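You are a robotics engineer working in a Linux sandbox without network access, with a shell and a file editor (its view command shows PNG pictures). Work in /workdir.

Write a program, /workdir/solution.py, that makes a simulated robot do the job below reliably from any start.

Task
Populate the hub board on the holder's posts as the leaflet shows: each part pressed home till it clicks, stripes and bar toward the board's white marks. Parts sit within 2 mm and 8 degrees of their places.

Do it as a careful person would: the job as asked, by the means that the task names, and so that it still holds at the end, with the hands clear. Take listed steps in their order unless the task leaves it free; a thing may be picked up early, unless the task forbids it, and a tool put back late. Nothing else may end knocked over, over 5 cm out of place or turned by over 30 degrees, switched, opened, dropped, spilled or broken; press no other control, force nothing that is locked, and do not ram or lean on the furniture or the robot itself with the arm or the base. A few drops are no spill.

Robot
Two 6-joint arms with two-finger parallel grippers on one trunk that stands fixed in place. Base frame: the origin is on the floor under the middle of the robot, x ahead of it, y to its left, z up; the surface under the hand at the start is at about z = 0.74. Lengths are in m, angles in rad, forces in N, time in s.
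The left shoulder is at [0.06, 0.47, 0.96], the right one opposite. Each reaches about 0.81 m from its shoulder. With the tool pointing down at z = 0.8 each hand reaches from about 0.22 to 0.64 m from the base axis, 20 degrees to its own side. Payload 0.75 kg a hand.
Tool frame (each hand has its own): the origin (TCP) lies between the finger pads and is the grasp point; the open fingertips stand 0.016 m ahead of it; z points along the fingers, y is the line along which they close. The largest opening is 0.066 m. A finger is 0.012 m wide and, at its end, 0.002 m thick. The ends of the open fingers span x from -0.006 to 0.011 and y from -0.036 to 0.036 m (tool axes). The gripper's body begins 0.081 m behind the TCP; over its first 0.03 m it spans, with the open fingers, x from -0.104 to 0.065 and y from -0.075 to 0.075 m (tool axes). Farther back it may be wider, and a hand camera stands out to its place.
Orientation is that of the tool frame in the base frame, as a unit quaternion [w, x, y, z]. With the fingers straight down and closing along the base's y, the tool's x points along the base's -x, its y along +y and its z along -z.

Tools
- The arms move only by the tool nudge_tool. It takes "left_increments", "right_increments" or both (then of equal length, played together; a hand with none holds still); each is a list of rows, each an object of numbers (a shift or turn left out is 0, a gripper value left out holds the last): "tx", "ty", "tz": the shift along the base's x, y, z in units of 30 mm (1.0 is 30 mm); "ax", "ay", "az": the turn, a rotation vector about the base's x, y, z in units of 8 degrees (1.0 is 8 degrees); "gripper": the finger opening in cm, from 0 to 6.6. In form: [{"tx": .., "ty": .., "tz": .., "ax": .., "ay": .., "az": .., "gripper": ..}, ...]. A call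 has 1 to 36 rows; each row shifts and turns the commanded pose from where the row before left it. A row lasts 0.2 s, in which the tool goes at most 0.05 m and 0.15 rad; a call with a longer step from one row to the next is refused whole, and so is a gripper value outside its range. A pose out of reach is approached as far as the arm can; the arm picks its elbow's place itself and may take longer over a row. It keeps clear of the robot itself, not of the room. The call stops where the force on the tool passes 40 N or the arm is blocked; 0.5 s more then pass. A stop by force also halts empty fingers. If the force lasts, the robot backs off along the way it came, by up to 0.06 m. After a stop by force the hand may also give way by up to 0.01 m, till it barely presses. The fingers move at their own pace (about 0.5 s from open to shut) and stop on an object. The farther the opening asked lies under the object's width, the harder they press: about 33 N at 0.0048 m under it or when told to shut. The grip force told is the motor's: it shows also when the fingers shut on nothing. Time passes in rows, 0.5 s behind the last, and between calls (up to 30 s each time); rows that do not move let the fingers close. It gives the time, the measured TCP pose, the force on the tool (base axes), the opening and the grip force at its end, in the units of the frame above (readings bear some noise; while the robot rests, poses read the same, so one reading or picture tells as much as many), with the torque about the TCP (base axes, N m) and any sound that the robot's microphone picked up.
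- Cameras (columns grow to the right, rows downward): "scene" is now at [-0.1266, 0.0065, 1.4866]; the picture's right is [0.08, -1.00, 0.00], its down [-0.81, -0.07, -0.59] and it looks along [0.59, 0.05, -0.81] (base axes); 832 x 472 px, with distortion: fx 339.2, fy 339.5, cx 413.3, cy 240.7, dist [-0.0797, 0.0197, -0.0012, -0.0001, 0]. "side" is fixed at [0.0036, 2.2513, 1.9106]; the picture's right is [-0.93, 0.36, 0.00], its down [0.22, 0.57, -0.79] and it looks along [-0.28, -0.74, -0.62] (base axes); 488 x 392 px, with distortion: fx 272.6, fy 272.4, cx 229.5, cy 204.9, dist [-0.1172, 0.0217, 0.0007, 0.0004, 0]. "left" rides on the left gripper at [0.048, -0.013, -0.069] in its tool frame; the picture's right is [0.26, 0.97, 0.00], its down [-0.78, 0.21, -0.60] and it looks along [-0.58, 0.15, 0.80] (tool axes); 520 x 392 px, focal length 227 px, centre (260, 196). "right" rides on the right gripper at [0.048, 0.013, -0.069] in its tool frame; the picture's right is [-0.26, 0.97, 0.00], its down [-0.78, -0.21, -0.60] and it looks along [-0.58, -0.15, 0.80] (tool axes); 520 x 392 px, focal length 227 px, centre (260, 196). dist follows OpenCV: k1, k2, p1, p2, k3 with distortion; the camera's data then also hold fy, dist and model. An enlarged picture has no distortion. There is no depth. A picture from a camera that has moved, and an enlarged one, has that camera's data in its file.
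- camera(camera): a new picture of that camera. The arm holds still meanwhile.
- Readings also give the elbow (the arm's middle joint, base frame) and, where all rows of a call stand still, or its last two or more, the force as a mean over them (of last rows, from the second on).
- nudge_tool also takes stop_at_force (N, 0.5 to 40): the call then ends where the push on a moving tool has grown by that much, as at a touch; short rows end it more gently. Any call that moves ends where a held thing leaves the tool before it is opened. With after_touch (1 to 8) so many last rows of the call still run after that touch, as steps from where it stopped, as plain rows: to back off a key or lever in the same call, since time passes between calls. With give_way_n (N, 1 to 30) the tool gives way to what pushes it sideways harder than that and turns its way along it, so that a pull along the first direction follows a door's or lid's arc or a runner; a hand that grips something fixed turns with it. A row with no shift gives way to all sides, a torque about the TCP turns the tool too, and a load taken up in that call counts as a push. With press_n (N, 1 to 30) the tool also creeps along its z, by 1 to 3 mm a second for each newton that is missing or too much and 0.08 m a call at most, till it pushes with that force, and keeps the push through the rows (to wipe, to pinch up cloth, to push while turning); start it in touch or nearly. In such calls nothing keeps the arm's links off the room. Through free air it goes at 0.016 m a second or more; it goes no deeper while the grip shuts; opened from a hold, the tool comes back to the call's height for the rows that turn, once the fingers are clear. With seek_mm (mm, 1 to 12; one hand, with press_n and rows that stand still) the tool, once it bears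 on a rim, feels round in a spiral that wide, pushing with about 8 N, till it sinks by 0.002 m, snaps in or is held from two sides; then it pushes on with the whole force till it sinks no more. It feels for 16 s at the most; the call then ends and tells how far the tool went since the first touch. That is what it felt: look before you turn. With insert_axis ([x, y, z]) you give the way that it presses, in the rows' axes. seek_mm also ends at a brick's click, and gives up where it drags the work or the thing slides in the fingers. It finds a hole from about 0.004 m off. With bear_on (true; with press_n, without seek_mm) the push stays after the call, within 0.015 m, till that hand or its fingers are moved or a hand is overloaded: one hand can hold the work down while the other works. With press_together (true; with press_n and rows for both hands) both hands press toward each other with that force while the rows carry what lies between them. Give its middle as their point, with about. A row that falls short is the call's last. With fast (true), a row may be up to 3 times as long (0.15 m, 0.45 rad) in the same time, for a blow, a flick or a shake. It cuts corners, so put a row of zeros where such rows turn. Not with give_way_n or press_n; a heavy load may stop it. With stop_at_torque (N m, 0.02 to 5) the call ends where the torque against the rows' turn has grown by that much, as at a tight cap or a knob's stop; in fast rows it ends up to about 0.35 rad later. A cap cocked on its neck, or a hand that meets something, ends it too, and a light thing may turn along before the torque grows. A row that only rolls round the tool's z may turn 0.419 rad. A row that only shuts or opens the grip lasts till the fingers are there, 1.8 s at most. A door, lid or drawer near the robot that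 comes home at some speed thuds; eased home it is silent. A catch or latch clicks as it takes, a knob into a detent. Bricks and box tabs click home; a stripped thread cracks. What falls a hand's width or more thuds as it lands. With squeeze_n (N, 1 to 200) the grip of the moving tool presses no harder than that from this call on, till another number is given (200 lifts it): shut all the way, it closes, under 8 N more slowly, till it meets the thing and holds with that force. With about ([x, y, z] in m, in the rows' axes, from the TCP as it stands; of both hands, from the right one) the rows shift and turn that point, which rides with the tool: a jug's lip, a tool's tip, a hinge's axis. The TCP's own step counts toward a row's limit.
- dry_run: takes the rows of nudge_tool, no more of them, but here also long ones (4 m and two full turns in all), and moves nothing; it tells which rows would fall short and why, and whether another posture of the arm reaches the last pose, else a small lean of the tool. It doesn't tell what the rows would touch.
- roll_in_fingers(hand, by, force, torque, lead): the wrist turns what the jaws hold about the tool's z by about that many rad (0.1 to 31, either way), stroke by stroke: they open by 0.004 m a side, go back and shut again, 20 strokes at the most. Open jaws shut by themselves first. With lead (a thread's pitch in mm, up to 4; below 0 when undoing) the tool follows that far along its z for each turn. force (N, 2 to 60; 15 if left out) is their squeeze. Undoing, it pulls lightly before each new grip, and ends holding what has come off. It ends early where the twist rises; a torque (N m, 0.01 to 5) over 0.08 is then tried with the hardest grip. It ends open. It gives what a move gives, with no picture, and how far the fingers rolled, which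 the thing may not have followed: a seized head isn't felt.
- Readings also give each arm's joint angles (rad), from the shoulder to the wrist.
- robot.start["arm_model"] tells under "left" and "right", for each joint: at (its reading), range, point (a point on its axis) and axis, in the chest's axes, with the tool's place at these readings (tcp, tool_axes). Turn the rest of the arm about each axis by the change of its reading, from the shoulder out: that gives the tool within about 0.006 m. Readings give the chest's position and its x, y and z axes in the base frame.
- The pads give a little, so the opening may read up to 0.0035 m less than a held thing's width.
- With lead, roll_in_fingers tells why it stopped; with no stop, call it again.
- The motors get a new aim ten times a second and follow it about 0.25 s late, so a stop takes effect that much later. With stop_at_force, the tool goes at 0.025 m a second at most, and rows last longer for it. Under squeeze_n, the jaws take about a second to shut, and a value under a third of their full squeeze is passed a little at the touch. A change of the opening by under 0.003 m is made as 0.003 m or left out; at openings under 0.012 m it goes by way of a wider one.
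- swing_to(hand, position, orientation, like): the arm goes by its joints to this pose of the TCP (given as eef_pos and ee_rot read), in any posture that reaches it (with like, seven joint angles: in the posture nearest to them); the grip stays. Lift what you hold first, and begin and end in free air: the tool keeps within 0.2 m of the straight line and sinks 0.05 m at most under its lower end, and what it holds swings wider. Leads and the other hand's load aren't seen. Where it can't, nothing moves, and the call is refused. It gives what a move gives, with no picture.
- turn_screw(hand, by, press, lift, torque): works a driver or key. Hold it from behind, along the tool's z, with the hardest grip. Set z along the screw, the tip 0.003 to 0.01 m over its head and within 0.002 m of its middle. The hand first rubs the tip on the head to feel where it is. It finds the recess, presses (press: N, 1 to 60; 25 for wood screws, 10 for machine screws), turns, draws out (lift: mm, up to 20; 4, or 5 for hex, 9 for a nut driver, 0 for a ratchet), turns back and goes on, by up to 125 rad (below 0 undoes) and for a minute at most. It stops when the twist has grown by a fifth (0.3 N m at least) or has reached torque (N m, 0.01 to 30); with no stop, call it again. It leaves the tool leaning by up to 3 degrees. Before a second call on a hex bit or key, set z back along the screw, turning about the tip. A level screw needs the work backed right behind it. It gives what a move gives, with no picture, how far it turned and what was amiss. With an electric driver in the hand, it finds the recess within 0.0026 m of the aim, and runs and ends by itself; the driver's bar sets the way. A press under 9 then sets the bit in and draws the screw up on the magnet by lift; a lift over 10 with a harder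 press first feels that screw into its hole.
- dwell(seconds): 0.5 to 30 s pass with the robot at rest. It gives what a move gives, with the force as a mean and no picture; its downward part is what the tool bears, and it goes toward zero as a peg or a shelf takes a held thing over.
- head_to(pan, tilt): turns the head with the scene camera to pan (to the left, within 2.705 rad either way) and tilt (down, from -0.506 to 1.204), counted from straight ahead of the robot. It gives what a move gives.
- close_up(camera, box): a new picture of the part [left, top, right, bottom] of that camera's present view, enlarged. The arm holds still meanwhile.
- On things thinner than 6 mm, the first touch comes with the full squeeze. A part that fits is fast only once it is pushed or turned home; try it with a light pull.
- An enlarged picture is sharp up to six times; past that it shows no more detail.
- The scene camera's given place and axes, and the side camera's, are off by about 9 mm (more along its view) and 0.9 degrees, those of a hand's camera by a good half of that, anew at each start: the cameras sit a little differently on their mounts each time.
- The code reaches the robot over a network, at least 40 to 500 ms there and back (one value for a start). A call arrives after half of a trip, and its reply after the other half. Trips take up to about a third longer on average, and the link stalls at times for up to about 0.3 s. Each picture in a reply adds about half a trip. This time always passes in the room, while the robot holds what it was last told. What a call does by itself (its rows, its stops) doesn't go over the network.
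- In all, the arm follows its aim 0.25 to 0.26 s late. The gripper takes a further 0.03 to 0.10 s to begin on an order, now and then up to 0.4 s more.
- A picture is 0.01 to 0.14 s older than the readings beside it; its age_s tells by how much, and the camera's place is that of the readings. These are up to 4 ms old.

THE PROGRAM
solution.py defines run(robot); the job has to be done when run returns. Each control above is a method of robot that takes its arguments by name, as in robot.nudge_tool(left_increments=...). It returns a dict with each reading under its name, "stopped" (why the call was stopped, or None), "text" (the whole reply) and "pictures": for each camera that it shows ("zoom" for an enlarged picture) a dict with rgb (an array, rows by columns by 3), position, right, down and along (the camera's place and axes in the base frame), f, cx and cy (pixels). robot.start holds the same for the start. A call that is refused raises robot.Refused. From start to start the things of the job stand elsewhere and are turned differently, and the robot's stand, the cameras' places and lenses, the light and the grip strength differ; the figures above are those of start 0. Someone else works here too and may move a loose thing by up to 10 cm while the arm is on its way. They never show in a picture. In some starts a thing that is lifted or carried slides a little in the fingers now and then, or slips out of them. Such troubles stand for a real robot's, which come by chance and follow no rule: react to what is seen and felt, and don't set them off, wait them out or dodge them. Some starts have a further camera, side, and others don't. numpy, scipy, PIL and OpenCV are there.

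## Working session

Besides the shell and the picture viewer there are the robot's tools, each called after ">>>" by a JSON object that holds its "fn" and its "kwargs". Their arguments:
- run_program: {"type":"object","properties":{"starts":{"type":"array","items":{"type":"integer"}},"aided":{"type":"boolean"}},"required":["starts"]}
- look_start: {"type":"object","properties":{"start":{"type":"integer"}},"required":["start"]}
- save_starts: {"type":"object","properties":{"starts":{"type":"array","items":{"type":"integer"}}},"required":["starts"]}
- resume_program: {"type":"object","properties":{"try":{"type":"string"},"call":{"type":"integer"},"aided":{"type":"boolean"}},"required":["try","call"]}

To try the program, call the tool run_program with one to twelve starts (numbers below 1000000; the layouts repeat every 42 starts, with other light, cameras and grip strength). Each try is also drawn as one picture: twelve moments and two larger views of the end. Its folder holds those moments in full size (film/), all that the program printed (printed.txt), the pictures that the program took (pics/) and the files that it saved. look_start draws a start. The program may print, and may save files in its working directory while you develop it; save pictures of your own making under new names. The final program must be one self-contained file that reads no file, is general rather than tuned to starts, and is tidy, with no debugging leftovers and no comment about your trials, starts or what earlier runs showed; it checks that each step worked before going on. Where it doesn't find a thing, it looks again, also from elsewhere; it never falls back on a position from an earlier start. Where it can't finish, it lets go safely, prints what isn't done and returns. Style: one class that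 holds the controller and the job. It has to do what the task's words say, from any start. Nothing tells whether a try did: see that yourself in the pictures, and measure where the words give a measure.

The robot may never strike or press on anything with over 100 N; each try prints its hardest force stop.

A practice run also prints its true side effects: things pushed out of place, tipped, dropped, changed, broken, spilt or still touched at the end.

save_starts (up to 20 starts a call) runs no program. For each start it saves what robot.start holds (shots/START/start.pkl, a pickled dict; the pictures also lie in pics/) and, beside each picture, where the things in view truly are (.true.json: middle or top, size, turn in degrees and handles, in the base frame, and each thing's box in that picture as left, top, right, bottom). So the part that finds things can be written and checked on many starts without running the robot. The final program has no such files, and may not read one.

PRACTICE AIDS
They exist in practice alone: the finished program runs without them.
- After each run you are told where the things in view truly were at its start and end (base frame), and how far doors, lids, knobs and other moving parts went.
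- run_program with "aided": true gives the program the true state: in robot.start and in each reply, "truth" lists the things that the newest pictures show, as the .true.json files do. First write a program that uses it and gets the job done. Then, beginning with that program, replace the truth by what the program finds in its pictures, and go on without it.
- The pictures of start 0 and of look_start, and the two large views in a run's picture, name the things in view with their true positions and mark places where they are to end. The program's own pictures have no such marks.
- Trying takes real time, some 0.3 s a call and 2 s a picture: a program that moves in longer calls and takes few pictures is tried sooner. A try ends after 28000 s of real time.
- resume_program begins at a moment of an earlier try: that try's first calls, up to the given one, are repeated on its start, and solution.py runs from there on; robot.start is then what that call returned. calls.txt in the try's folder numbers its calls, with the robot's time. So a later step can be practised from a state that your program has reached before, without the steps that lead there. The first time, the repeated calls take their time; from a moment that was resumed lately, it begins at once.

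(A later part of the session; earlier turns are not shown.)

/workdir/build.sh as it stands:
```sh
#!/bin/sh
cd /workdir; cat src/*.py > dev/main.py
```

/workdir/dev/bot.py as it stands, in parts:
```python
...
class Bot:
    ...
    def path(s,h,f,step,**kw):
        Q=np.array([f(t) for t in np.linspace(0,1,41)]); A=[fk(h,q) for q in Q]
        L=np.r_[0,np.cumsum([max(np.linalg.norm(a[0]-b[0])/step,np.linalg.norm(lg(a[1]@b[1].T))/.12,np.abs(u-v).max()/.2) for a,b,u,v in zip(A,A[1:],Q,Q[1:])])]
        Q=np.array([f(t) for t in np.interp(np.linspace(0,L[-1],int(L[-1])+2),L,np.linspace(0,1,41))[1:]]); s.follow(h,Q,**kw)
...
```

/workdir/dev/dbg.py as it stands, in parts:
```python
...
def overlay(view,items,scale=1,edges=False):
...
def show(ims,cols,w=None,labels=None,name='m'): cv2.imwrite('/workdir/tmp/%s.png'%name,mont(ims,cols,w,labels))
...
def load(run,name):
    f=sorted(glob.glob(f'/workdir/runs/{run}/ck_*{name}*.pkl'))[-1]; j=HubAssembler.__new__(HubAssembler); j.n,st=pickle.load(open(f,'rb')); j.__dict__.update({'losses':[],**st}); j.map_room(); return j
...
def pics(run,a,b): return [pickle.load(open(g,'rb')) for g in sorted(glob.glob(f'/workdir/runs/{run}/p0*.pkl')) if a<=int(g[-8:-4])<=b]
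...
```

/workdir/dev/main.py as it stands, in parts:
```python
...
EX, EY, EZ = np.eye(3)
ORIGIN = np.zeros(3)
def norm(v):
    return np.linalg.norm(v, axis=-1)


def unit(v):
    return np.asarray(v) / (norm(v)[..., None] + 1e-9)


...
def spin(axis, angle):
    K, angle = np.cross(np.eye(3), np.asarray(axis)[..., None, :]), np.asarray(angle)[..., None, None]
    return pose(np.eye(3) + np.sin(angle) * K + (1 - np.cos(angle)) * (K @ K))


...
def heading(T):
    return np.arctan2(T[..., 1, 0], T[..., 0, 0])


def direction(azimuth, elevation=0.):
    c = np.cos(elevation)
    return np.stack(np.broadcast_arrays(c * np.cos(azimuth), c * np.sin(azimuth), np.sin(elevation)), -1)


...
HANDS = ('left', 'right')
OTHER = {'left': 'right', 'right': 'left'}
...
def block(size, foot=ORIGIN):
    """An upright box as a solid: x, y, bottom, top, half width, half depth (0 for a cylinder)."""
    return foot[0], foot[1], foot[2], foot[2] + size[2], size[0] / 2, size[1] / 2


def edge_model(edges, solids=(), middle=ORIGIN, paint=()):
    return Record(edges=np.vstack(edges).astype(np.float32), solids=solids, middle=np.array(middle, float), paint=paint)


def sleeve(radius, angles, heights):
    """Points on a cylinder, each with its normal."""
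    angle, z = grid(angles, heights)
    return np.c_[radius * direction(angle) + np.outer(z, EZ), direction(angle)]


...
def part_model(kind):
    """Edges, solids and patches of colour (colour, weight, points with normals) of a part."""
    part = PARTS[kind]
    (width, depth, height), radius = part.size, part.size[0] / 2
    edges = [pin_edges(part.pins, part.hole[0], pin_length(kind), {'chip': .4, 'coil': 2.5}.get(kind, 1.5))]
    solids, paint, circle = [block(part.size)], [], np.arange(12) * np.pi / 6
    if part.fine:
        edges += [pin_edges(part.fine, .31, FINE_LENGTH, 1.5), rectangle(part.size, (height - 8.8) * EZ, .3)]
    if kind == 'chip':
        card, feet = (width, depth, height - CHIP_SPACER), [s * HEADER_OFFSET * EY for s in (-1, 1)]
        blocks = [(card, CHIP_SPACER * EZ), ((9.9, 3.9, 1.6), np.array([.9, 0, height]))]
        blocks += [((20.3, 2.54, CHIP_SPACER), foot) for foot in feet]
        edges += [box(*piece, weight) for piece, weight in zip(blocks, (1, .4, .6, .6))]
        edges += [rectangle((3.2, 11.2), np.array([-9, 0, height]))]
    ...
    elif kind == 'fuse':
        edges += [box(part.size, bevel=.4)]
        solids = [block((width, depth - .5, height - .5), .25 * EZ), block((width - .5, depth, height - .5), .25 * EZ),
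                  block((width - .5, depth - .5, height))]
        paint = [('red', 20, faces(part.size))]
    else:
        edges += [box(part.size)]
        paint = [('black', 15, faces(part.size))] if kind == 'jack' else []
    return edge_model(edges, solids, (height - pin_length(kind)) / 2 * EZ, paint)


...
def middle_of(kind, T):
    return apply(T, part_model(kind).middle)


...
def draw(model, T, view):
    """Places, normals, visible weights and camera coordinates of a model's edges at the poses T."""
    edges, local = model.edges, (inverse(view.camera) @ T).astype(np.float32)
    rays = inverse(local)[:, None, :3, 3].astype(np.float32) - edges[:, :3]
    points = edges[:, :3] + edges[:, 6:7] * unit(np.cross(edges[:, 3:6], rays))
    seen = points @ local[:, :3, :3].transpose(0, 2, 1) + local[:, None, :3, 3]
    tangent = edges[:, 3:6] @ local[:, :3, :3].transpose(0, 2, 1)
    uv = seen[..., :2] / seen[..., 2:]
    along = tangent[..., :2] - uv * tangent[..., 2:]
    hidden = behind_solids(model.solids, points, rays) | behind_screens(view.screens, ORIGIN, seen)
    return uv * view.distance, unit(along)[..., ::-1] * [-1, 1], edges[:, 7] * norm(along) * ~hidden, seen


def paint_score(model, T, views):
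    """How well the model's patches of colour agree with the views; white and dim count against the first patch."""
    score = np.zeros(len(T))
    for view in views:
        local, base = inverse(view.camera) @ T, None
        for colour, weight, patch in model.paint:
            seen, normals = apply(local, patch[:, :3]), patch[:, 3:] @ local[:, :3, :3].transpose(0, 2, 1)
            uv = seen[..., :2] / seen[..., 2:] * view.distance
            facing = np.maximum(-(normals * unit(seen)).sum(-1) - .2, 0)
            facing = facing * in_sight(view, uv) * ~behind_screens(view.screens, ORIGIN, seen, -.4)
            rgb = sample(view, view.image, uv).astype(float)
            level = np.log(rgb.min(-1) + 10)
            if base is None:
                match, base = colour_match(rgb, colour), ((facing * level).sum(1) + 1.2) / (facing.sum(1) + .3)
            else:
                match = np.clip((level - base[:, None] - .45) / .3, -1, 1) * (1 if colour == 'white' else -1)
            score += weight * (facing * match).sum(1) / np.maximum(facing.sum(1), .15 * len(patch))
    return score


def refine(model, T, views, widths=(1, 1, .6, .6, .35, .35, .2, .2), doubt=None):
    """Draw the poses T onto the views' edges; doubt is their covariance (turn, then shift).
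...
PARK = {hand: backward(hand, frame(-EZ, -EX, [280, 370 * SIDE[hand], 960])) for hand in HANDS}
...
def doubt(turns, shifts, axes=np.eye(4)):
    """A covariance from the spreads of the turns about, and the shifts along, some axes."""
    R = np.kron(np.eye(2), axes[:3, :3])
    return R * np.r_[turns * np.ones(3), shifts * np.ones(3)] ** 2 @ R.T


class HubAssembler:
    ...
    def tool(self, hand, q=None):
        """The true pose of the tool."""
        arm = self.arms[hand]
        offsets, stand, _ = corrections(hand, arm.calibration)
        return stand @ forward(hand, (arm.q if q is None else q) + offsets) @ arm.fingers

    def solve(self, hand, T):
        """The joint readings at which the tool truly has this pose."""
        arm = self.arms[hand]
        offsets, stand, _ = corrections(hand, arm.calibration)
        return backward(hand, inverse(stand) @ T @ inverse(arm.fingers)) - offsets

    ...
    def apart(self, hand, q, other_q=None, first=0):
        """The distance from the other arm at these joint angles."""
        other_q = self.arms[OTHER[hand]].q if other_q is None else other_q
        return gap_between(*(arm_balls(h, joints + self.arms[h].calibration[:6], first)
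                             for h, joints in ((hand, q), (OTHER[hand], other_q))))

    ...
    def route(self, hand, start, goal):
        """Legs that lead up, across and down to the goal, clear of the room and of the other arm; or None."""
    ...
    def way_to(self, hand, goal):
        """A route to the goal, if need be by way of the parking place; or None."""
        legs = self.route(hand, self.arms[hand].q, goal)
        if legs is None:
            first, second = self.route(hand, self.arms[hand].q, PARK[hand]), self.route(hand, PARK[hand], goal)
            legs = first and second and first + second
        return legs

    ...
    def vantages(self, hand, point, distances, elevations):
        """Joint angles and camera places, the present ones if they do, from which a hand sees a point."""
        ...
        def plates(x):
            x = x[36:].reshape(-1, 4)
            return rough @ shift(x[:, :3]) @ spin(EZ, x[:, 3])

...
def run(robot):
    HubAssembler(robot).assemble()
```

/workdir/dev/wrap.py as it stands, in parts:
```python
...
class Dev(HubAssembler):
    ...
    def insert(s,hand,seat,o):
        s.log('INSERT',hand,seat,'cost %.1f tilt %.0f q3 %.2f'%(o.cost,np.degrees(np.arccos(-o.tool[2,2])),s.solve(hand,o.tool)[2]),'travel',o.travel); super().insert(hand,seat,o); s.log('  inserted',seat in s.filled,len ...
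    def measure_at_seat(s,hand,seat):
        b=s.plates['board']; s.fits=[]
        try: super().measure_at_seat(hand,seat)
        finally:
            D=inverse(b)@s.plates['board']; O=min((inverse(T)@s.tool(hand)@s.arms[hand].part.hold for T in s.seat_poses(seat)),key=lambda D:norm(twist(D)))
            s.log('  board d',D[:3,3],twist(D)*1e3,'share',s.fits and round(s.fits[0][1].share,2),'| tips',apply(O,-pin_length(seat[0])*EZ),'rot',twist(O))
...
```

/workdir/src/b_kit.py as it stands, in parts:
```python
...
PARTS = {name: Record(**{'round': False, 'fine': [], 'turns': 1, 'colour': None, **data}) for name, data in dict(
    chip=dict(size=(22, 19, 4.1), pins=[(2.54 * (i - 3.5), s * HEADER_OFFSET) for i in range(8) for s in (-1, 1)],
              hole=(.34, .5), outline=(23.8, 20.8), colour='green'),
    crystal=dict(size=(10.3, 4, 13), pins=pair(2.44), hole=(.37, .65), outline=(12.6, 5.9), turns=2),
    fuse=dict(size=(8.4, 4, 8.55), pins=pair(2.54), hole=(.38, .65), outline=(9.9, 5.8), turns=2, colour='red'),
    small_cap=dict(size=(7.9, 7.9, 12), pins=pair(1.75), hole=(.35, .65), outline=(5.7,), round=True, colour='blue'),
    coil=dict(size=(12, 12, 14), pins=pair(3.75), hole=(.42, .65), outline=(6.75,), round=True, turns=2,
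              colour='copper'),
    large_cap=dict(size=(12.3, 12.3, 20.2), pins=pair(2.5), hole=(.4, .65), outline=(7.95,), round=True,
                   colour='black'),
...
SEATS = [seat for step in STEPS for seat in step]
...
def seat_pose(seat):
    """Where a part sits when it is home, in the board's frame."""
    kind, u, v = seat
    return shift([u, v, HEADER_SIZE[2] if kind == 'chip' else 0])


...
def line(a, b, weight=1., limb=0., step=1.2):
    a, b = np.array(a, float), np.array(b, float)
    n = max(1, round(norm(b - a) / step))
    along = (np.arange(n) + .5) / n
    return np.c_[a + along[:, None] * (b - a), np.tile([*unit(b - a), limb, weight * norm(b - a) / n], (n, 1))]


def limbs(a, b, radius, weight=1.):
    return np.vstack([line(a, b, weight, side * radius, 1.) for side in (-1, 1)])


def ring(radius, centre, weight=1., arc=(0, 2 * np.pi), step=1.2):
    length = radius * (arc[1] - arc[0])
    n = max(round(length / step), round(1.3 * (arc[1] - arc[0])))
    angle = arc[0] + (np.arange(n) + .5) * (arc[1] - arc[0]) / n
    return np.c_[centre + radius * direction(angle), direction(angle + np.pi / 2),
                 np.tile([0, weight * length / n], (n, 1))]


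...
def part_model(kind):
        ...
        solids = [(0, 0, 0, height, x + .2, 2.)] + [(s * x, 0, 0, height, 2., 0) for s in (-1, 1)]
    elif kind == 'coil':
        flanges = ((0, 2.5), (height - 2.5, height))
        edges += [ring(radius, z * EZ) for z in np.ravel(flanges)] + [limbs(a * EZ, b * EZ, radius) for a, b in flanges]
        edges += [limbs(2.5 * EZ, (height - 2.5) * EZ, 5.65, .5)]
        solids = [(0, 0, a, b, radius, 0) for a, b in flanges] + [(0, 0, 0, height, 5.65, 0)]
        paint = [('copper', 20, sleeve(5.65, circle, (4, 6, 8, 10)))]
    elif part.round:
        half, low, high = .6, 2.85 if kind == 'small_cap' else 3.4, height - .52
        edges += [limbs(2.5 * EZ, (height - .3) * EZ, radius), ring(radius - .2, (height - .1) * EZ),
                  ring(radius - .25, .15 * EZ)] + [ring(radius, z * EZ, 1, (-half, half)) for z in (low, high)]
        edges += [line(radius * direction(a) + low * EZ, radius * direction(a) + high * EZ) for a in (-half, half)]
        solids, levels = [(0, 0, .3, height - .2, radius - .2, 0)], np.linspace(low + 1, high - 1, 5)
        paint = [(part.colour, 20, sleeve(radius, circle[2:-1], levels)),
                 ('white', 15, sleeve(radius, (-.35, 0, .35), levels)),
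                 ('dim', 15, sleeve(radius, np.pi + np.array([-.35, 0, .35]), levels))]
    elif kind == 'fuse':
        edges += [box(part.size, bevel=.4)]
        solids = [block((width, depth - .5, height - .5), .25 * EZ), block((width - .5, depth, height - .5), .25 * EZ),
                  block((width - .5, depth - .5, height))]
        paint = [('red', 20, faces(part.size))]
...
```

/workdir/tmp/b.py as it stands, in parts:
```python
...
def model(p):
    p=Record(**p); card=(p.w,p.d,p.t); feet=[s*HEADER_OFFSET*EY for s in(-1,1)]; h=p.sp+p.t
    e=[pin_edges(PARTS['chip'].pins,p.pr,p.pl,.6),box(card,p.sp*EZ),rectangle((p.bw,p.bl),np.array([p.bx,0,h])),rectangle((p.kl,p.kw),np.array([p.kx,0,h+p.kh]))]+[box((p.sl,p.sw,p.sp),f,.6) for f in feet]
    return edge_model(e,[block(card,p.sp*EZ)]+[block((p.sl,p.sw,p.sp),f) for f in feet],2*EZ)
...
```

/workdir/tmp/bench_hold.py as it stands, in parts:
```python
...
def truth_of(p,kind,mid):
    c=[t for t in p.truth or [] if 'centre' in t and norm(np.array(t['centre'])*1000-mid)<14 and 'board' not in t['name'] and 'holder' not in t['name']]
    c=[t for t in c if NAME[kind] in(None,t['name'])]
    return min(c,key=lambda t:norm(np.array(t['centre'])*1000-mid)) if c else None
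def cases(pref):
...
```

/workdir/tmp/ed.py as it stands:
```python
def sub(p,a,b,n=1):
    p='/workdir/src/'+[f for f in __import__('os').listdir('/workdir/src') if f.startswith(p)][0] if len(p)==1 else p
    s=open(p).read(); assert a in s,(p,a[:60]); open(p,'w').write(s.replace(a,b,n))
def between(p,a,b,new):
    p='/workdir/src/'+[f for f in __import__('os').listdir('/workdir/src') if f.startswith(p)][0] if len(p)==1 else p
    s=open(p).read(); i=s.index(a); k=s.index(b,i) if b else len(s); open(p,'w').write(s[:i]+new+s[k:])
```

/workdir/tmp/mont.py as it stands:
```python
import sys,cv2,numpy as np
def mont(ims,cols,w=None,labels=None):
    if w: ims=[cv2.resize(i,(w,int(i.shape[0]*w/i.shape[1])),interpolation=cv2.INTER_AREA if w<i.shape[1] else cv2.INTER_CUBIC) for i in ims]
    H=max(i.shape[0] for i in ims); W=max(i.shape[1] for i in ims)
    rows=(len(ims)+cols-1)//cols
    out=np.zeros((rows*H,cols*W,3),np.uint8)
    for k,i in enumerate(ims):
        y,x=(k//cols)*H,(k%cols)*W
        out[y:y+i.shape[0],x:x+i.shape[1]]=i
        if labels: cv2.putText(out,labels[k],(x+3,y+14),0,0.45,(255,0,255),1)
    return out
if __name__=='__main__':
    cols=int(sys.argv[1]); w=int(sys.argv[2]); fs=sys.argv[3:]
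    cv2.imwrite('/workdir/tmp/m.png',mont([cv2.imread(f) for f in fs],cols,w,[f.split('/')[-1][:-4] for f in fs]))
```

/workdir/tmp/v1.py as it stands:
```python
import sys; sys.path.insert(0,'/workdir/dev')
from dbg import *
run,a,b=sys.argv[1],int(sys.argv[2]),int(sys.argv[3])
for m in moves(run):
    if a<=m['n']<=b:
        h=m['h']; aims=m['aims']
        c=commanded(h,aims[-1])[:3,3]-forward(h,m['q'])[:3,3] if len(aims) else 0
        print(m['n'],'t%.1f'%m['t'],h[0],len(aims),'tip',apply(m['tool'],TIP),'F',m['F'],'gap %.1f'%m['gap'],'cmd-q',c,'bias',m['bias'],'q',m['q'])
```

View /workdir/tmp/m.png

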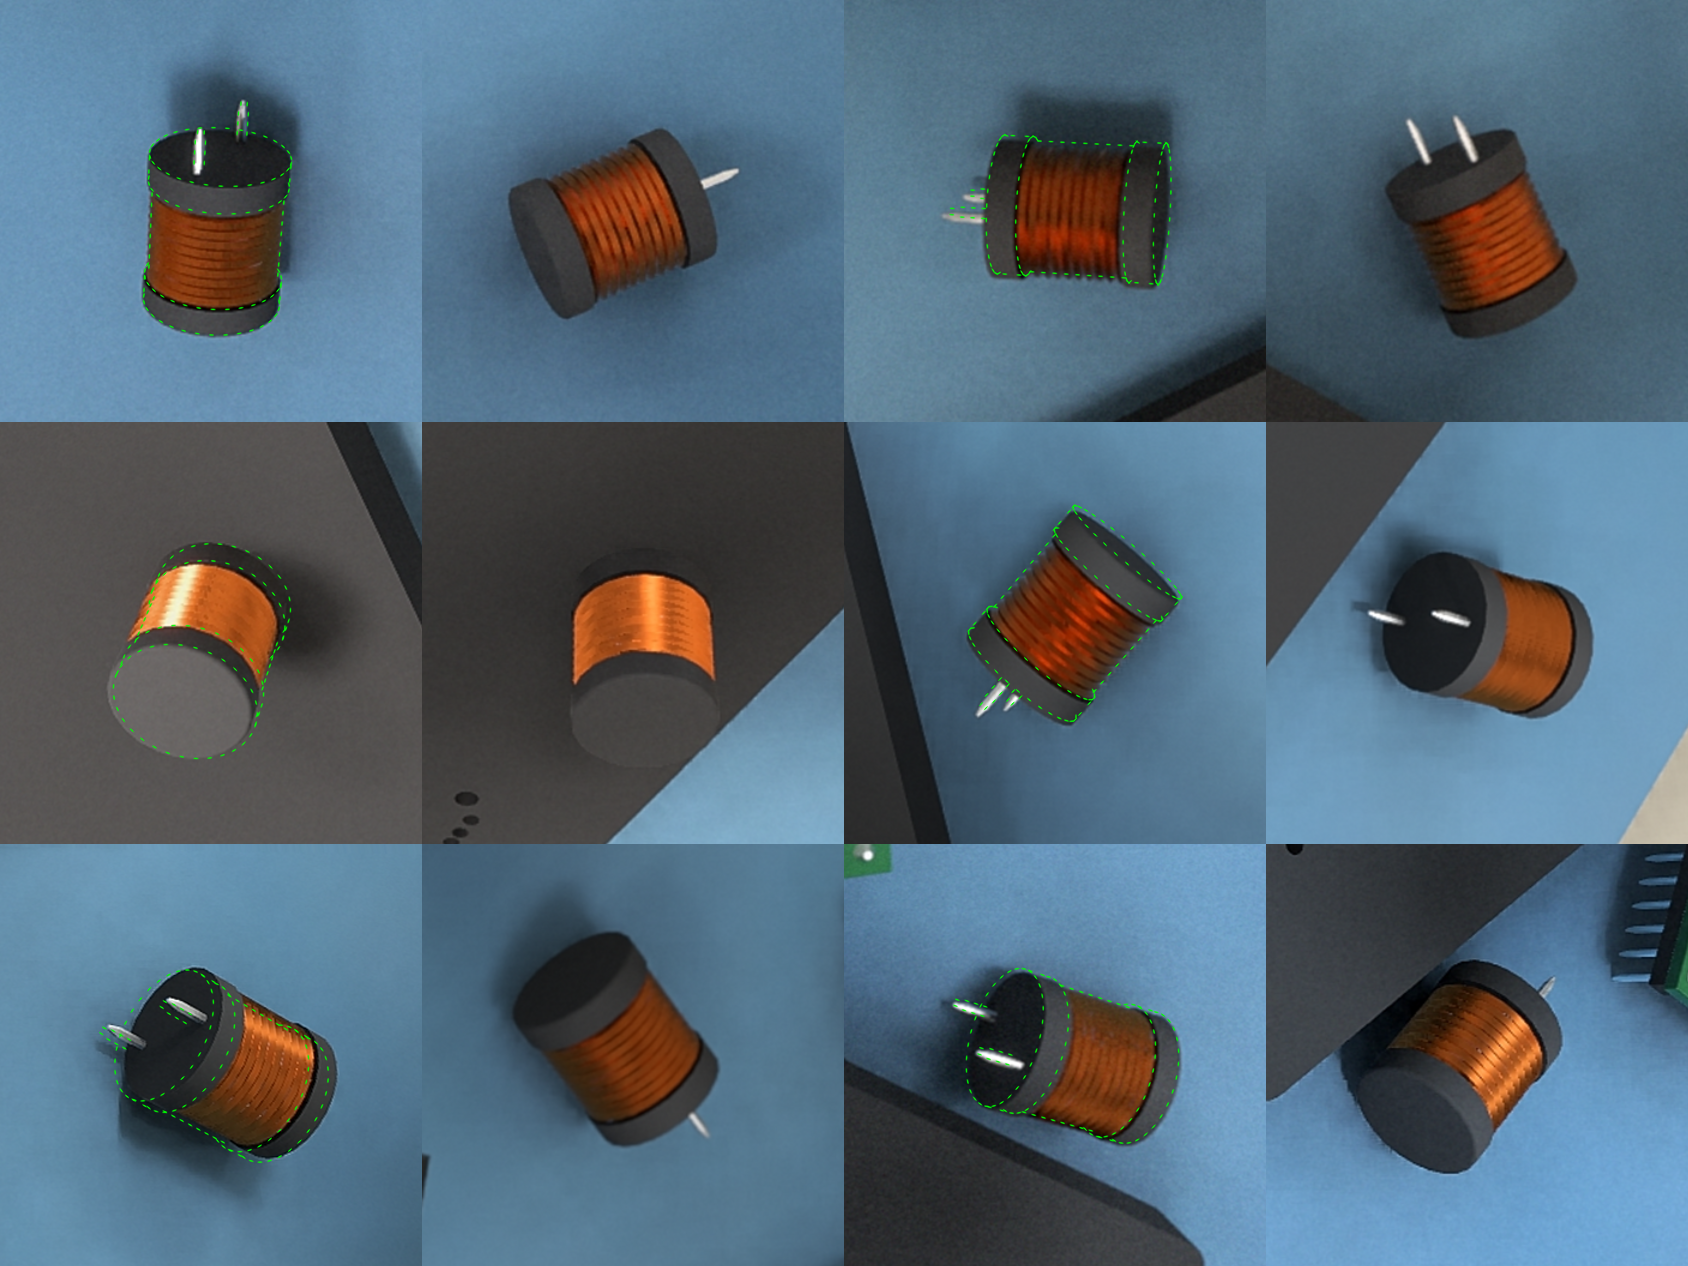

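```bash
cd /workdir; cat tmp/ed.py; cat > tmp/e1.py <<'E'
import sys; sys.path.insert(0,'/workdir/tmp')
from ed import *
between('b',"        half, low, high = .6, 2.85 if","        solids, levels =","""        half, low, high, disc = .6, 2.5 + radius / 10, height - .65, radius - .7
        chord = np.array([.18, np.sqrt(1 - .18 ** 2), 0]) * disc + height * EZ
        edges += [limbs(2.5 * EZ, (height - .5) * EZ, radius), limbs(.5 * EZ, 1.3 * EZ, radius), ring(radius - .35, .1 * EZ),
                  ring(radius - .2, (height - .3) * EZ, .7), ring(disc, height * EZ, 1, (1.4, 2 * np.pi - 1.4)),
                  line(chord, chord * [1, -1, 1], 2.5)] + [ring(radius, z * EZ, 1, (-half, half)) for z in (low, high)]
        edges += [line(radius * direction(a) + low * EZ, radius * direction(a) + high * EZ) for a in (-half, half)]
""")
sub('b',"size=(7.9, 7.9, 12)","size=(7.8, 7.8, 12.25)")
sub('b',"size=(12.3, 12.3, 20.2)","size=(12.2, 12.2, 20.3)")
sub('b',"[(0, 0, .3, height - .2, radius - .2, 0)]","[(0, 0, .3, height - .1, radius - .2, 0)]")
E
python tmp/e1.py; ./build.sh; grep -n -A12 "elif part.round" src/b_kit.py
cat > tmp/b2.py <<'E'
from bench_hold import *
import copy,main
class Fake(HubAssembler):
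    def picture(s,camera,point=None,span=None): return copy.deepcopy(s.P[camera])
    def watch(s,hand,marks=()): return s.picture(OTHER[hand])
    def grip(s,*a): pass
    def withdraw(s,*a): pass
    def find_plate(s,*a): pass
def setup(c):
    f=[g for g in sorted(glob.glob(f'/workdir/runs/{c.run}/ck_*.pkl')) if int(g.split('ck_')[1][:4])<=c.n][-1]
    j=Fake.__new__(Fake); j.__dict__.update(pickle.load(open(f,'rb'))[1])
    ps=pics(c.run,c.n-(c.views-1),c.n); j.P={p.hand:p for p in ps}; own=j.P[c.hand]
    for h in HANDS:
        j.arms[h].q=j.solve(h,own.tools[h][0]); j.arms[h].gap=own.tools[h][1]; j.arms[h].part=copy.deepcopy(own.tools[h][2])
    return j,own
def yaw_err(j,c,t):
    T=j.tool(c.hand)@j.arms[c.hand].part.hold
    e=(np.degrees(heading(T))-t['yaw']+180)%360-180
    return (e+90)%180-90 if PARTS[c.kind].turns==2 else e
if __name__=='__main__':
  R=[]
  for c in cases('040'):
    if c.seat and c.kind in sys.argv[1].split(','):
        j,own=setup(c); t=truth_of(own,c.kind,own.point)
        if not t: continue
        part=j.arms[c.hand].part; h0=part.hold.copy(); e0=yaw_err(j,c,t); mid=own.point
        seat=min([s for s in SEATS if s[0]==c.kind],key=lambda s:norm((j.plates['board']@seat_pose(s))[:3,3]-mid)); out=[]
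        for h in(h0,h0@spin(EZ,-np.radians(e0))):
            part.hold=h
            try: j.measure_at_seat(c.hand,seat); out.append(yaw_err(j,c,t))
            except RuntimeError as e: out.append(np.nan)
        R.append([e0]+out); print('%s:%d %.0f>%.0f/%.0f'%(c.run[9:],c.n,e0,*out),end=' | ',flush=True)
  R=np.abs(R); print('\n',np.nanmedian(R,0),(R>8).mean(0),np.isnan(R).mean(0))
E
cd tmp; time python b2.py small_cap,large_cap
```

```text
def sub(p,a,b,n=1):
    p='/workdir/src/'+[f for f in __import__('os').listdir('/workdir/src') if f.startswith(p)][0] if len(p)==1 else p
    s=open(p).read(); assert a in s,(p,a[:60]); open(p,'w').write(s.replace(a,b,n))
def between(p,a,b,new):
    p='/workdir/src/'+[f for f in __import__('os').listdir('/workdir/src') if f.startswith(p)][0] if len(p)==1 else p
    s=open(p).read(); i=s.index(a); k=s.index(b,i) if b else len(s); open(p,'w').write(s[:i]+new+s[k:])
163:    elif part.round:
164-        half, low, high, disc = .6, 2.5 + radius / 10, height - .65, radius - .7
165-        chord = np.array([.18, np.sqrt(1 - .18 ** 2), 0]) * disc + height * EZ
166-        edges += [limbs(2.5 * EZ, (height - .5) * EZ, radius), limbs(.5 * EZ, 1.3 * EZ, radius), ring(radius - .35, .1 * EZ),
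167-                  ring(radius - .2, (height - .3) * EZ, .7), ring(disc, height * EZ, 1, (1.4, 2 * np.pi - 1.4)),
168-                  line(chord, chord * [1, -1, 1], 2.5)] + [ring(radius, z * EZ, 1, (-half, half)) for z in (low, high)]
169-        edges += [line(radius * direction(a) + low * EZ, radius * direction(a) + high * EZ) for a in (-half, half)]
170-        solids, levels = [(0, 0, .3, height - .1, radius - .2, 0)], np.linspace(low + 1, high - 1, 5)
171-        paint = [(part.colour, 20, sleeve(radius, circle[2:-1], levels)),
172-                 ('white', 15, sleeve(radius, (-.35, 0, .35), levels)),
173-                 ('dim', 15, sleeve(radius, np.pi + np.array([-.35, 0, .35]), levels))]
174-    elif kind == 'fuse':
175-        edges += [box(part.size, bevel=.4)]
0:841 -6>-1/-1 | 0:847 -5>-1/-1 | 0:860 -5>-1/-0 | 0:893 31>25/2 | 0:907 24>2/2 | 0:928 37>11/1 | 0:940 37>24/5 | 0:954 21>2/2 | 0:968 27>21/4 | 0:984 20>3/3 | 0:998 19>30/29 | Traceback (most recent call last):
  File "/workdir/tmp/b2.py", line 24, in <module>
    j,own=setup(c); t=truth_of(own,c.kind,own.point)
          ~~~~~^^^
  File "/workdir/tmp/b2.py", line 12, in setup
    ps=pics(c.run,c.n-(c.views-1),c.n); j.P={p.hand:p for p in ps}; own=j.P[c.hand]
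                                                                        ~~~^^^^^^^^
KeyError: 'right'

real	0m10.910s
user	0m10.833s
sys	0m0.400s
```

```bash
cd /workdir; sed -i 's#p0\*.pkl#p[0-9]*.pkl#' dev/dbg.py; cd tmp; time python b2.py small_cap,large_cap; cat > b3.py <<'E'
from b2 import *
ims=[];lab=[]
for a in sys.argv[1:]:
    run,n=a.split(':'); c=[c for c in cases('040') if c.run=='040_start'+run and c.n==int(n)][0]
    j,own=setup(c); t=truth_of(own,c.kind,own.point); part=j.arms[c.hand].part
    seat=min([s for s in SEATS if s[0]==c.kind],key=lambda s:norm((j.plates['board']@seat_pose(s))[:3,3]-own.point))
    V=[]; f=j.fit_hold; j.fit_hold=lambda h,v:(V.extend(v),f(h,v))[1]
    try: j.measure_at_seat(c.hand,seat)
    except RuntimeError: pass
    e=yaw_err(j,c,t); T=j.tool(c.hand)@part.hold; m=part_model(c.kind)
    f2=refine(m,(T@spin(EZ,-np.radians(e)))[None],V,doubt=doubt(.01,1))[0]; f1=refine(m,T[None],V,doubt=doubt(.01,1))[0]
    for v in V:
        for f in(f1,f2): ims.append(overlay(v,[(m,f.pose)],2.4,edges=True)[210:630,210:630]); lab.append('%s e%.0f sc %.1f'%(a,e*(f is f1),f.score))
show(ims,4,None,lab)
E
python b3.py 0:893 0:998 31:965
```

```text
0:841 -6>-1/-1 | 0:847 -5>-1/-1 | 0:860 -5>-1/-0 | 0:893 31>25/2 | 0:907 24>2/2 | 0:928 37>11/1 | 0:940 37>24/5 | 0:954 21>2/2 | 0:968 27>21/4 | 0:984 20>3/3 | 0:998 19>30/29 | 0:1014 26>3/4 | 0:1024 2>nan/nan | 0:1031 2>2/-4 | 0:1044 1>6/20 | 0:1061 20>35/34 | 0:1076 25>33/4 | 0:1091 34>21/7 | 0:1105 17>44/4 | 0:1224 -19>-1/-1 | 0:1232 -11>1/1 | 0:1288 -2>-1/-1 | 0:1300 1>0/0 | 0:1306 2>0/0 | 10:788 -12>2/0 | 10:860 -20>-0/0 | 10:872 -0>1/1 | 10:881 8>0/0 | 10:1005 -9>0/0 | 10:1030 0>-0/-0 | 10:1040 1>-0/-0 | 10:1090 -3>1/1 | 10:1102 1>1/1 | 10:1143 -7>-1/-1 | 10:1152 -1>-1/-0 | 10:1291 -6>-1/-1 | 10:1303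 1>-1/-1 | 11:1428 16>0/0 | 11:1548 31>-0/-0 | 31:683 1>-0/-0 | 31:689 1>-0/-0 | 31:753 0>1/1 | 31:762 0>1/1 | 31:831 -14>1/1 | 31:842 1>-0/-0 | 31:938 31>0/0 | 31:950 7>1/1 | 31:965 61>1/0 | 31:979 64>-0/-0 | 31:1053 -29>-0/0 | 31:1073 -72>-0/1 | 31:1089 -71>0/0 | 31:1109 104>-34/-1 | 31:1126 -68>0/0 | 31:1143 97>-2/-2 | 31:1370 -2>1/1 | 31:1376 2>1/1 | 7:838 11>-0/-1 | 7:853 -8>-0/-0 | 7:861 -3>-1/-1 | 7:917 1>0/0 | 7:931 0>1/1 | 7:939 1>1/1 | 7:999 6>-0/-0 | 7:1012 2>-0/-0 | 7:1041 7>1/2 | 7:1054 10>7/6 | 7:1062 10>nan/nan | 7:1069 9>2/3 | 7:1082 -2>2/2 | 7:1096 1>-7/-7 | 7:1188 3>1/1 | 7:1196 1>2/2 | 7:1264 1>1/1 | 7:1270 1>1/1 | 
 [7.27 0.87 0.81] [0.45 0.13 0.04] [0.   0.03 0.03]
real	1m10.230s
user	1m9.444s
sys	0m1.839s
```

View /workdir/tmp/m.png

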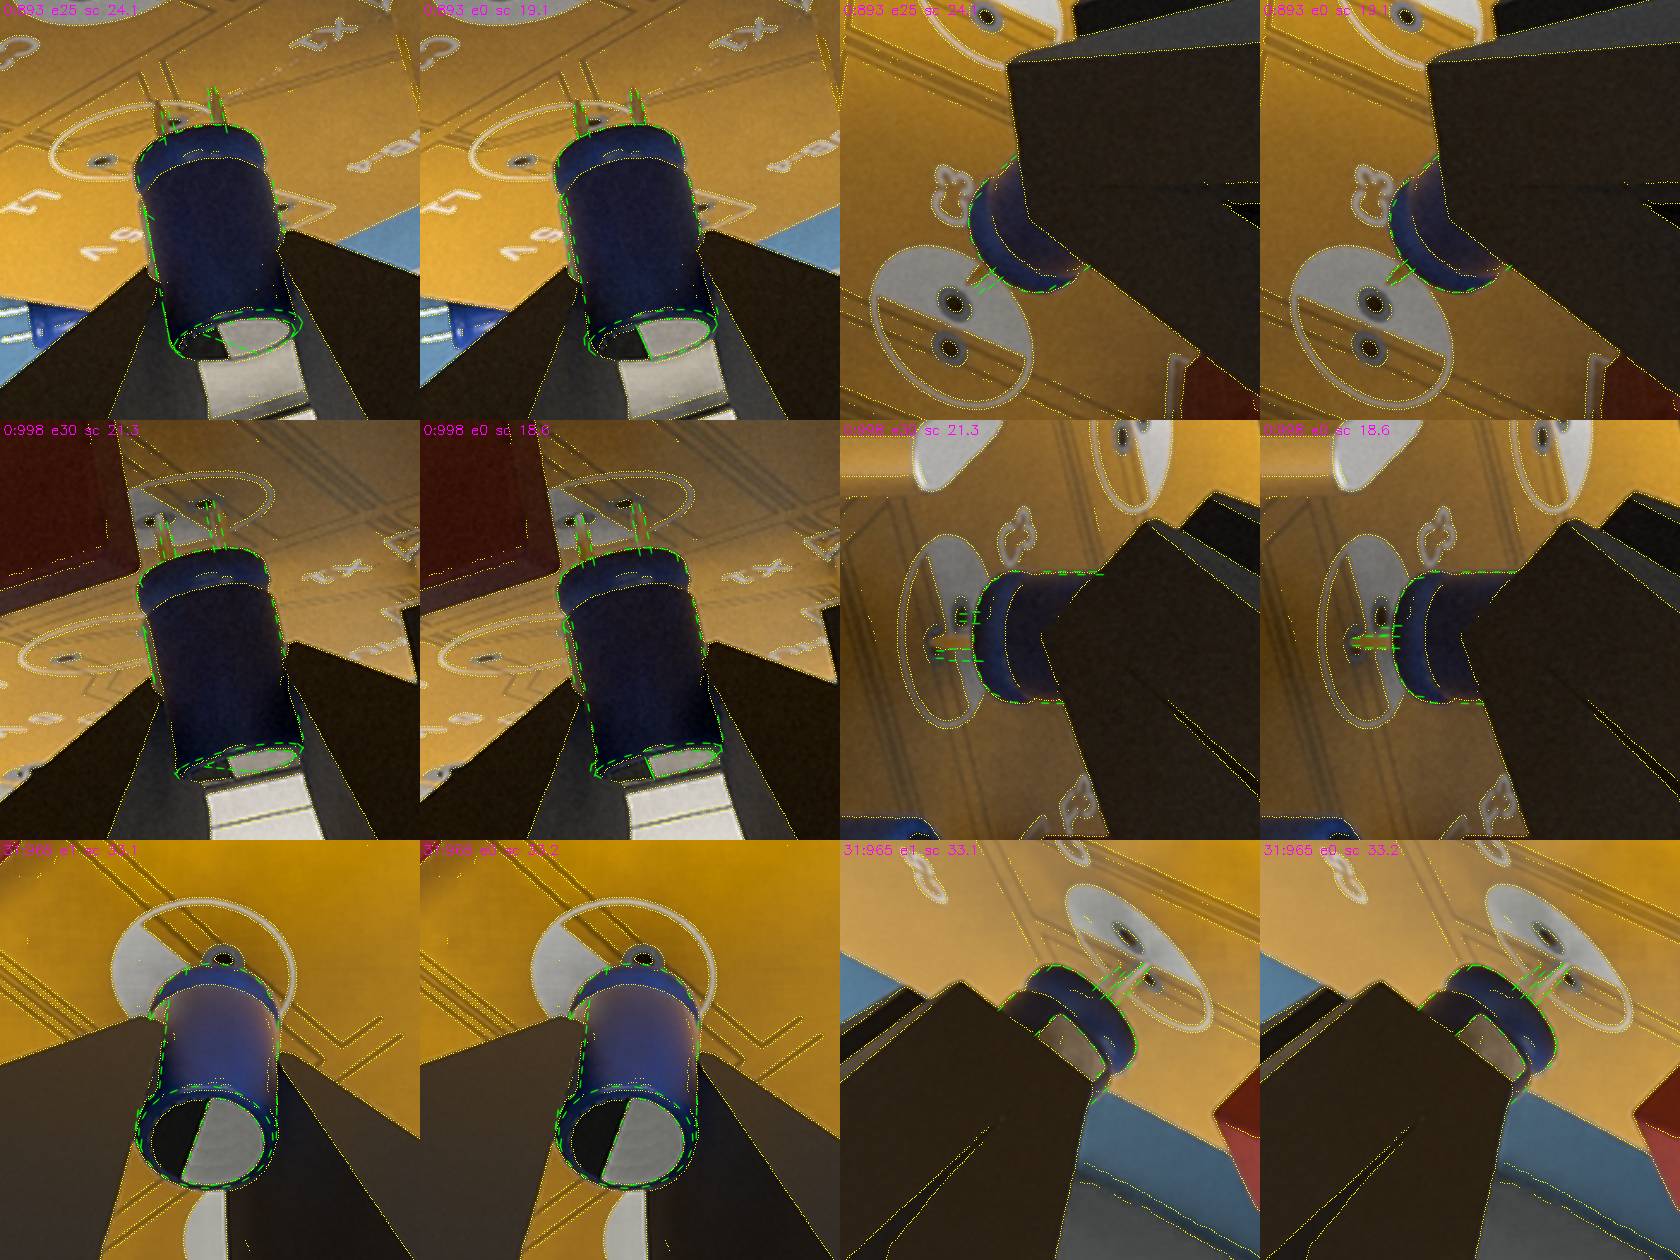

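```bash
cd /workdir; cat > tmp/e2.py <<'E'
import sys; sys.path.insert(0,'/workdir/tmp')
from ed import *
between('b',"        edges += [limbs(2.5 * EZ, (height - .5) * EZ, radius), limbs(.5","        solids, levels =","""        edges += [limbs(2.5 * EZ, (height - .5) * EZ, radius), limbs(.5 * EZ, 1.3 * EZ, radius), ring(radius - .35, .1 * EZ),
                  ring(radius - .15, 2.3 * EZ, .5), ring(radius - .2, (height - .3) * EZ, .7),
                  ring(disc, height * EZ, 1, (1.4, 2 * np.pi - 1.4)), line(chord, chord * [1, -1, 1], 3)]
        stripe = [ring(radius, z * EZ, 1, (-half, half)) for z in (low, high)]
        stripe += [line(radius * direction(a) + low * EZ, radius * direction(a) + high * EZ) for a in (-half, half)]
""")
sub('b',"    solids, paint, circle = [block(part.size)], [], np.arange(12) * np.pi / 6","    solids, paint, stripe, circle = [block(part.size)], [], [], np.arange(12) * np.pi / 6")
sub('b',"/ 2 * EZ, paint)","/ 2 * EZ, paint, stripe)")
between('b',"def edge_model(","def sleeve",'''def edge_model(edges, solids=(), middle=ORIGIN, paint=(), stripe=()):
    """Edges that the solids can hide; those of a stripe, printed round the z axis, also fade toward the limb."""
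    return Record(edges=np.vstack([*edges, *stripe]).astype(np.float32), plain=sum(map(len, edges)), solids=solids,
                  middle=np.array(middle, float), paint=paint)


''')
sub('c',"""    return uv * view.distance, unit(along)[..., ::-1] * [-1, 1], edges[:, 7] * norm(along) * ~hidden, seen""",
"""    weight = edges[:, 7] * norm(along) * ~hidden
    facing = (unit(edges[model.plain:, :3] * [1, 1, 0]) * unit(rays[:, model.plain:])).sum(-1)
    weight[:, model.plain:] *= np.clip(3 * facing - .6, 0, 1)
    return uv * view.distance, unit(along)[..., ::-1] * [-1, 1], weight, seen""")
sub('c',"""                match = np.clip((level - base[:, None] - .45) / .3, -1, 1) * (1 if colour == 'white' else -1)""",
"""                match = np.clip((level - base[:, None] - .45) / .3, -1, 1)
                match = match if colour == 'white' else -2 * np.maximum(match, 0)""")
E
python tmp/e2.py; ./build.sh; cd tmp; time python b2.py small_cap,large_cap
```

```text
0:841 -6>-1/-1 | 0:847 -5>-1/-1 | 0:860 -5>-1/-1 | 0:893 31>1/1 | 0:907 24>1/1 | 0:928 37>4/1 | 0:940 37>4/3 | 0:954 21>2/2 | 0:968 27>4/2 | 0:984 20>2/3 | 0:998 19>4/4 | 0:1014 26>4/3 | 0:1024 2>nan/nan | 0:1031 2>2/2 | 0:1044 1>2/2 | 0:1061 20>2/3 | 0:1076 25>4/4 | 0:1091 34>5/5 | 0:1105 17>4/2 | 0:1224 -19>-1/-1 | 0:1232 -11>1/1 | 0:1288 -2>-1/-1 | 0:1300 1>-0/0 | 0:1306 2>0/0 | 10:788 -12>0/2 | 10:860 -20>-0/0 | 10:872 -0>1/1 | 10:881 8>0/0 | 10:1005 -9>0/0 | 10:1030 0>-0/-0 | 10:1040 1>-0/-0 | 10:1090 -3>1/1 | 10:1102 1>1/1 | 10:1143 -7>-1/-1 | 10:1152 -1>-1/-0 | 10:1291 -6>-0/-1 | 10:1303 1>-1/-1 | 11:1428 16>0/0 | 11:1548 31>-0/-0 | 31:683 1>-0/-0 | 31:689 1>-0/-0 | 31:753 0>1/1 | 31:762 0>1/1 | 31:831 -14>1/1 | 31:842 1>-0/-0 | 31:938 31>1/-0 | 31:950 7>1/1 | 31:965 61>0/0 | 31:979 64>22/-1 | 31:1053 -29>-0/0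 | 31:1073 -72>0/1 | 31:1089 -71>-0/0 | 31:1109 104>-1/-1 | 31:1126 -68>0/0 | 31:1143 97>-2/-2 | 31:1370 -2>1/1 | 31:1376 2>1/1 | 7:838 11>-0/-1 | 7:853 -8>0/0 | 7:861 -3>-0/-0 | 7:917 1>0/0 | 7:931 0>1/1 | 7:939 1>1/1 | 7:999 6>-0/-0 | 7:1012 2>-1/0 | 7:1041 7>1/2 | 7:1054 10>3/3 | 7:1062 10>nan/nan | 7:1069 9>2/3 | 7:1082 -2>3/2 | 7:1096 1>-7/-7 | 7:1188 3>0/0 | 7:1196 1>2/2 | 7:1264 1>1/1 | 7:1270 1>1/1 | 
 [7.27 0.75 0.72] [0.45 0.01 0.  ] [0.   0.03 0.03]
real	1m11.558s
user	1m10.856s
sys	0m1.742s
```

```bash
cd /workdir; cat > tmp/v7.py <<'E'
import sys; sys.path.insert(0,'/workdir/dev')
from dbg import *
for run,n,hand,seat in(('040_start10',1190,'left',('coil',30,17)),('040_start10',1019,'left',('small_cap',14,-4)),('040_start0',921,'right',('small_cap',14,-4)),('040_start0',1246,'right',('small_cap',14,-4)),('040_start31',1155,'left',('small_cap',-42,-4))):
    f=[g for g in sorted(glob.glob(f'/workdir/runs/{run}/ck_*.pkl')) if int(g.split('ck_')[1][:4])>=n-3][0]
    j=load(run,f.split('ck_')[1][:4]); o=OTHER[hand]
    T=j.tool(hand)@j.arms[hand].part.hold; point=middle_of(seat[0],T)
    q,eyes=j.vantages(o,point,(135,170,210),(.3,.5,.75)); ap=j.apart(o,q)
    print(run,f[-20:],'point',point,'tool z',j.tool(hand)[:3,2],'x',j.tool(hand)[:3,0],'n',len(q),'uncrowded',(ap>15).sum(),'now apart',j.apart(o,j.arms[o].q),'other tip',j.tool(o)[:3,3])
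    ok=[j.way_to(o,x) is not None for x in q[ap>15][:60]]; print('   ways',sum(ok),len(ok),'to park',j.route(o,j.arms[o].q,PARK[o]) is not None, 'park apart',j.apart(o,PARK[o]))
E
python tmp/v7.py
```

```text
040_start10 /ck_1188_advance.pkl point [530.88  12.05 784.03] tool z [ 0.61 -0.21 -0.76] x [-0.72  0.25 -0.65] n 272 uncrowded 82 now apart 16.51861936722615 other tip [353.22  34.97 840.8 ]
   ways 1 60 to park False park apart 324.8696680327331
040_start10 /ck_1017_advance.pkl point [510.38  29.05 774.72] tool z [ 0.08 -0.27 -0.96] x [-0.35  0.89 -0.28] n 252 uncrowded 122 now apart 4.37433461827662 other tip [492.06 -22.31 821.22]
   ways 0 60 to park False park apart 344.0420440455101
040_start0 /ck_0921_advance.pkl point [456.94 -26.66 776.91] tool z [ 0.53 -0.36 -0.77] x [-0.6   0.48 -0.64] n 246 uncrowded 1 now apart 10.937369681465043 other tip [487.79  83.42 828.6 ]
   ways 0 1 to park False park apart 207.2442670588972
040_start0 /ck_1246_advance.pkl point [457.07 -26.81 775.84] tool z [ 0.04  0.04 -1.  ] x [-0.16  0.99  0.03] n 246 uncrowded 62 now apart 4.676276468040527 other tip [438.34  40.67 820.31]
   ways 0 60 to park False park apart 305.3135373735221
040_start31 /ck_1161_advance.pkl point [516.07 135.22 776.4 ] tool z [ 0.06  0.08 -1.  ] x [0.65 0.75 0.1 ] n 116 uncrowded 14 now apart -4.180472033643696 other tip [460.76  30.83 837.4 ]
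   ways 0 14 to park False park apart 367.2507717058136
```

```bash
cd /workdir; for s in 0 31 11; do grep -n "out of reach, appr" runs/040_start$s/log.txt | head -3 | cut -c1-250; done; python tmp/v1.py 040_start0 1334 1342 | cut -c1-200
```

```text
561:1338 t3276 TEXT right hand out of reach, approached as far as the arm can: row 7 (row 7: the arm would meet the robot's body; short by 0.008 m and 0.0 rad)
564:1341 t3280 TEXT right hand out of reach, approached as far as the arm can: row 1 (row 1: the arm would meet the robot's body; short by 0.009 m and 0.017 rad)
565:1344 t3284 TEXT right hand out of reach, approached as far as the arm can: row 1 (row 1: the arm would meet the robot's body; short by 0.008 m and 0.0 rad)
131:361 t869 TEXT right hand out of reach, approached as far as the arm can: row 7 (row 7: the arm would meet the robot's body; short by 0.008 m and 0.0 rad)
134:364 t872 TEXT right hand out of reach, approached as far as the arm can: row 1 (row 1: the arm would meet the robot's body; short by 0.008 m and 0.017 rad)
135:367 t876 TEXT right hand out of reach, approached as far as the arm can: row 1 (row 1: the arm would meet the robot's body; short by 0.008 m and 0.017 rad)
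267:700 t1626 TEXT right hand out of reach, approached as far as the arm can: row 9 (row 9: the arm would meet the robot's body; short by 0.008 m and 0.0 rad)
270:703 t1630 TEXT right hand out of reach, approached as far as the arm can: row 1 (row 1: the arm would meet the robot's body; short by 0.008 m and 0.0 rad)
271:705 t1632 TEXT right hand out of reach, approached as far as the arm can: row 1 (row 1: the arm would meet the robot's body; short by 0.004 m and 0.0 rad)
1334 t3268.5 l 7 tip [379.81  52.21 812.11] F [-5.7  6.9  3.3] gap 14.8 cmd-q [ 3.02 -3.7   6.23] bias [-3.61 -4.81  4.5 ] q [ 0.67  0.63  1.68  1.04  0.8  -1.03]
1335 t3270.2 l 5 tip [377.83  45.15 804.33] F [-6.1  5.1  2.6] gap 14.8 cmd-q [ 3.3  -4.33  6.27] bias [-3.51 -4.72  4.5 ] q [ 0.69  0.65  1.67  1.04  0.78 -1.02]
1336 t3271.8 l 1 tip [377.48  44.7  804.24] F [-0.4  1.3  0.1] gap 6.7 cmd-q [ 3.46 -2.43 11.97] bias [-3.31 -4.84  4.47] q [ 0.69  0.66  1.67  1.04  0.78 -1.02]
1337 t3273.4 r 1 tip [371.24  45.99 793.57] F [-0.7 -1.6 -2.5] gap 13.7 cmd-q [ 1.71  4.83 14.88] bias [ 3.23 -3.04  3.02] q [ 1.24  0.78  1.61 -1.71  0.59 -0.83]
1338 t3275.6 r 11 tip [351.65  35.66 808.4 ] F [ 3.5  8.5 -7.4] gap 13.7 cmd-q [-24.41 -10.54  36.53] bias [0. 0. 0.] q [ 1.28  0.71  1.7  -1.69  0.6  -0.81]
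1339 t3277.1 l 1 tip [377.58  44.5  804.81] F [-0.7 -0.5  1. ] gap 6.7 cmd-q [ 3.14 -2.8  11.72] bias [-3.31 -4.84  4.47] q [ 0.69  0.65  1.67  1.04  0.78 -1.02]
1340 t3278.9 r 1 tip [351.65  35.48 809.2 ] F [ 4.6 10.3 -6.1] gap 21.8 cmd-q [ 1.33  3.95 13.24] bias [0. 0. 0.] q [ 1.28  0.71  1.7  -1.7   0.61 -0.81]
1341 t3279.8 r 11 tip [351.63  35.34 809.3 ] F [ 3.3  9.4 -7.4] gap 21.8 cmd-q [-43.85 -21.38  50.69] bias [0. 0. 0.] q [ 1.28  0.71  1.7  -1.7   0.61 -0.81]
1342 t3281.4 l 1 tip [377.75  44.31 805.18] F [-0.1  0.5  0.3] gap 6.7 cmd-q [ 3.13 -2.85 11.74] bias [-3.31 -4.84  4.47] q [ 0.69  0.65  1.67  1.04  0.78 -1.02]
```

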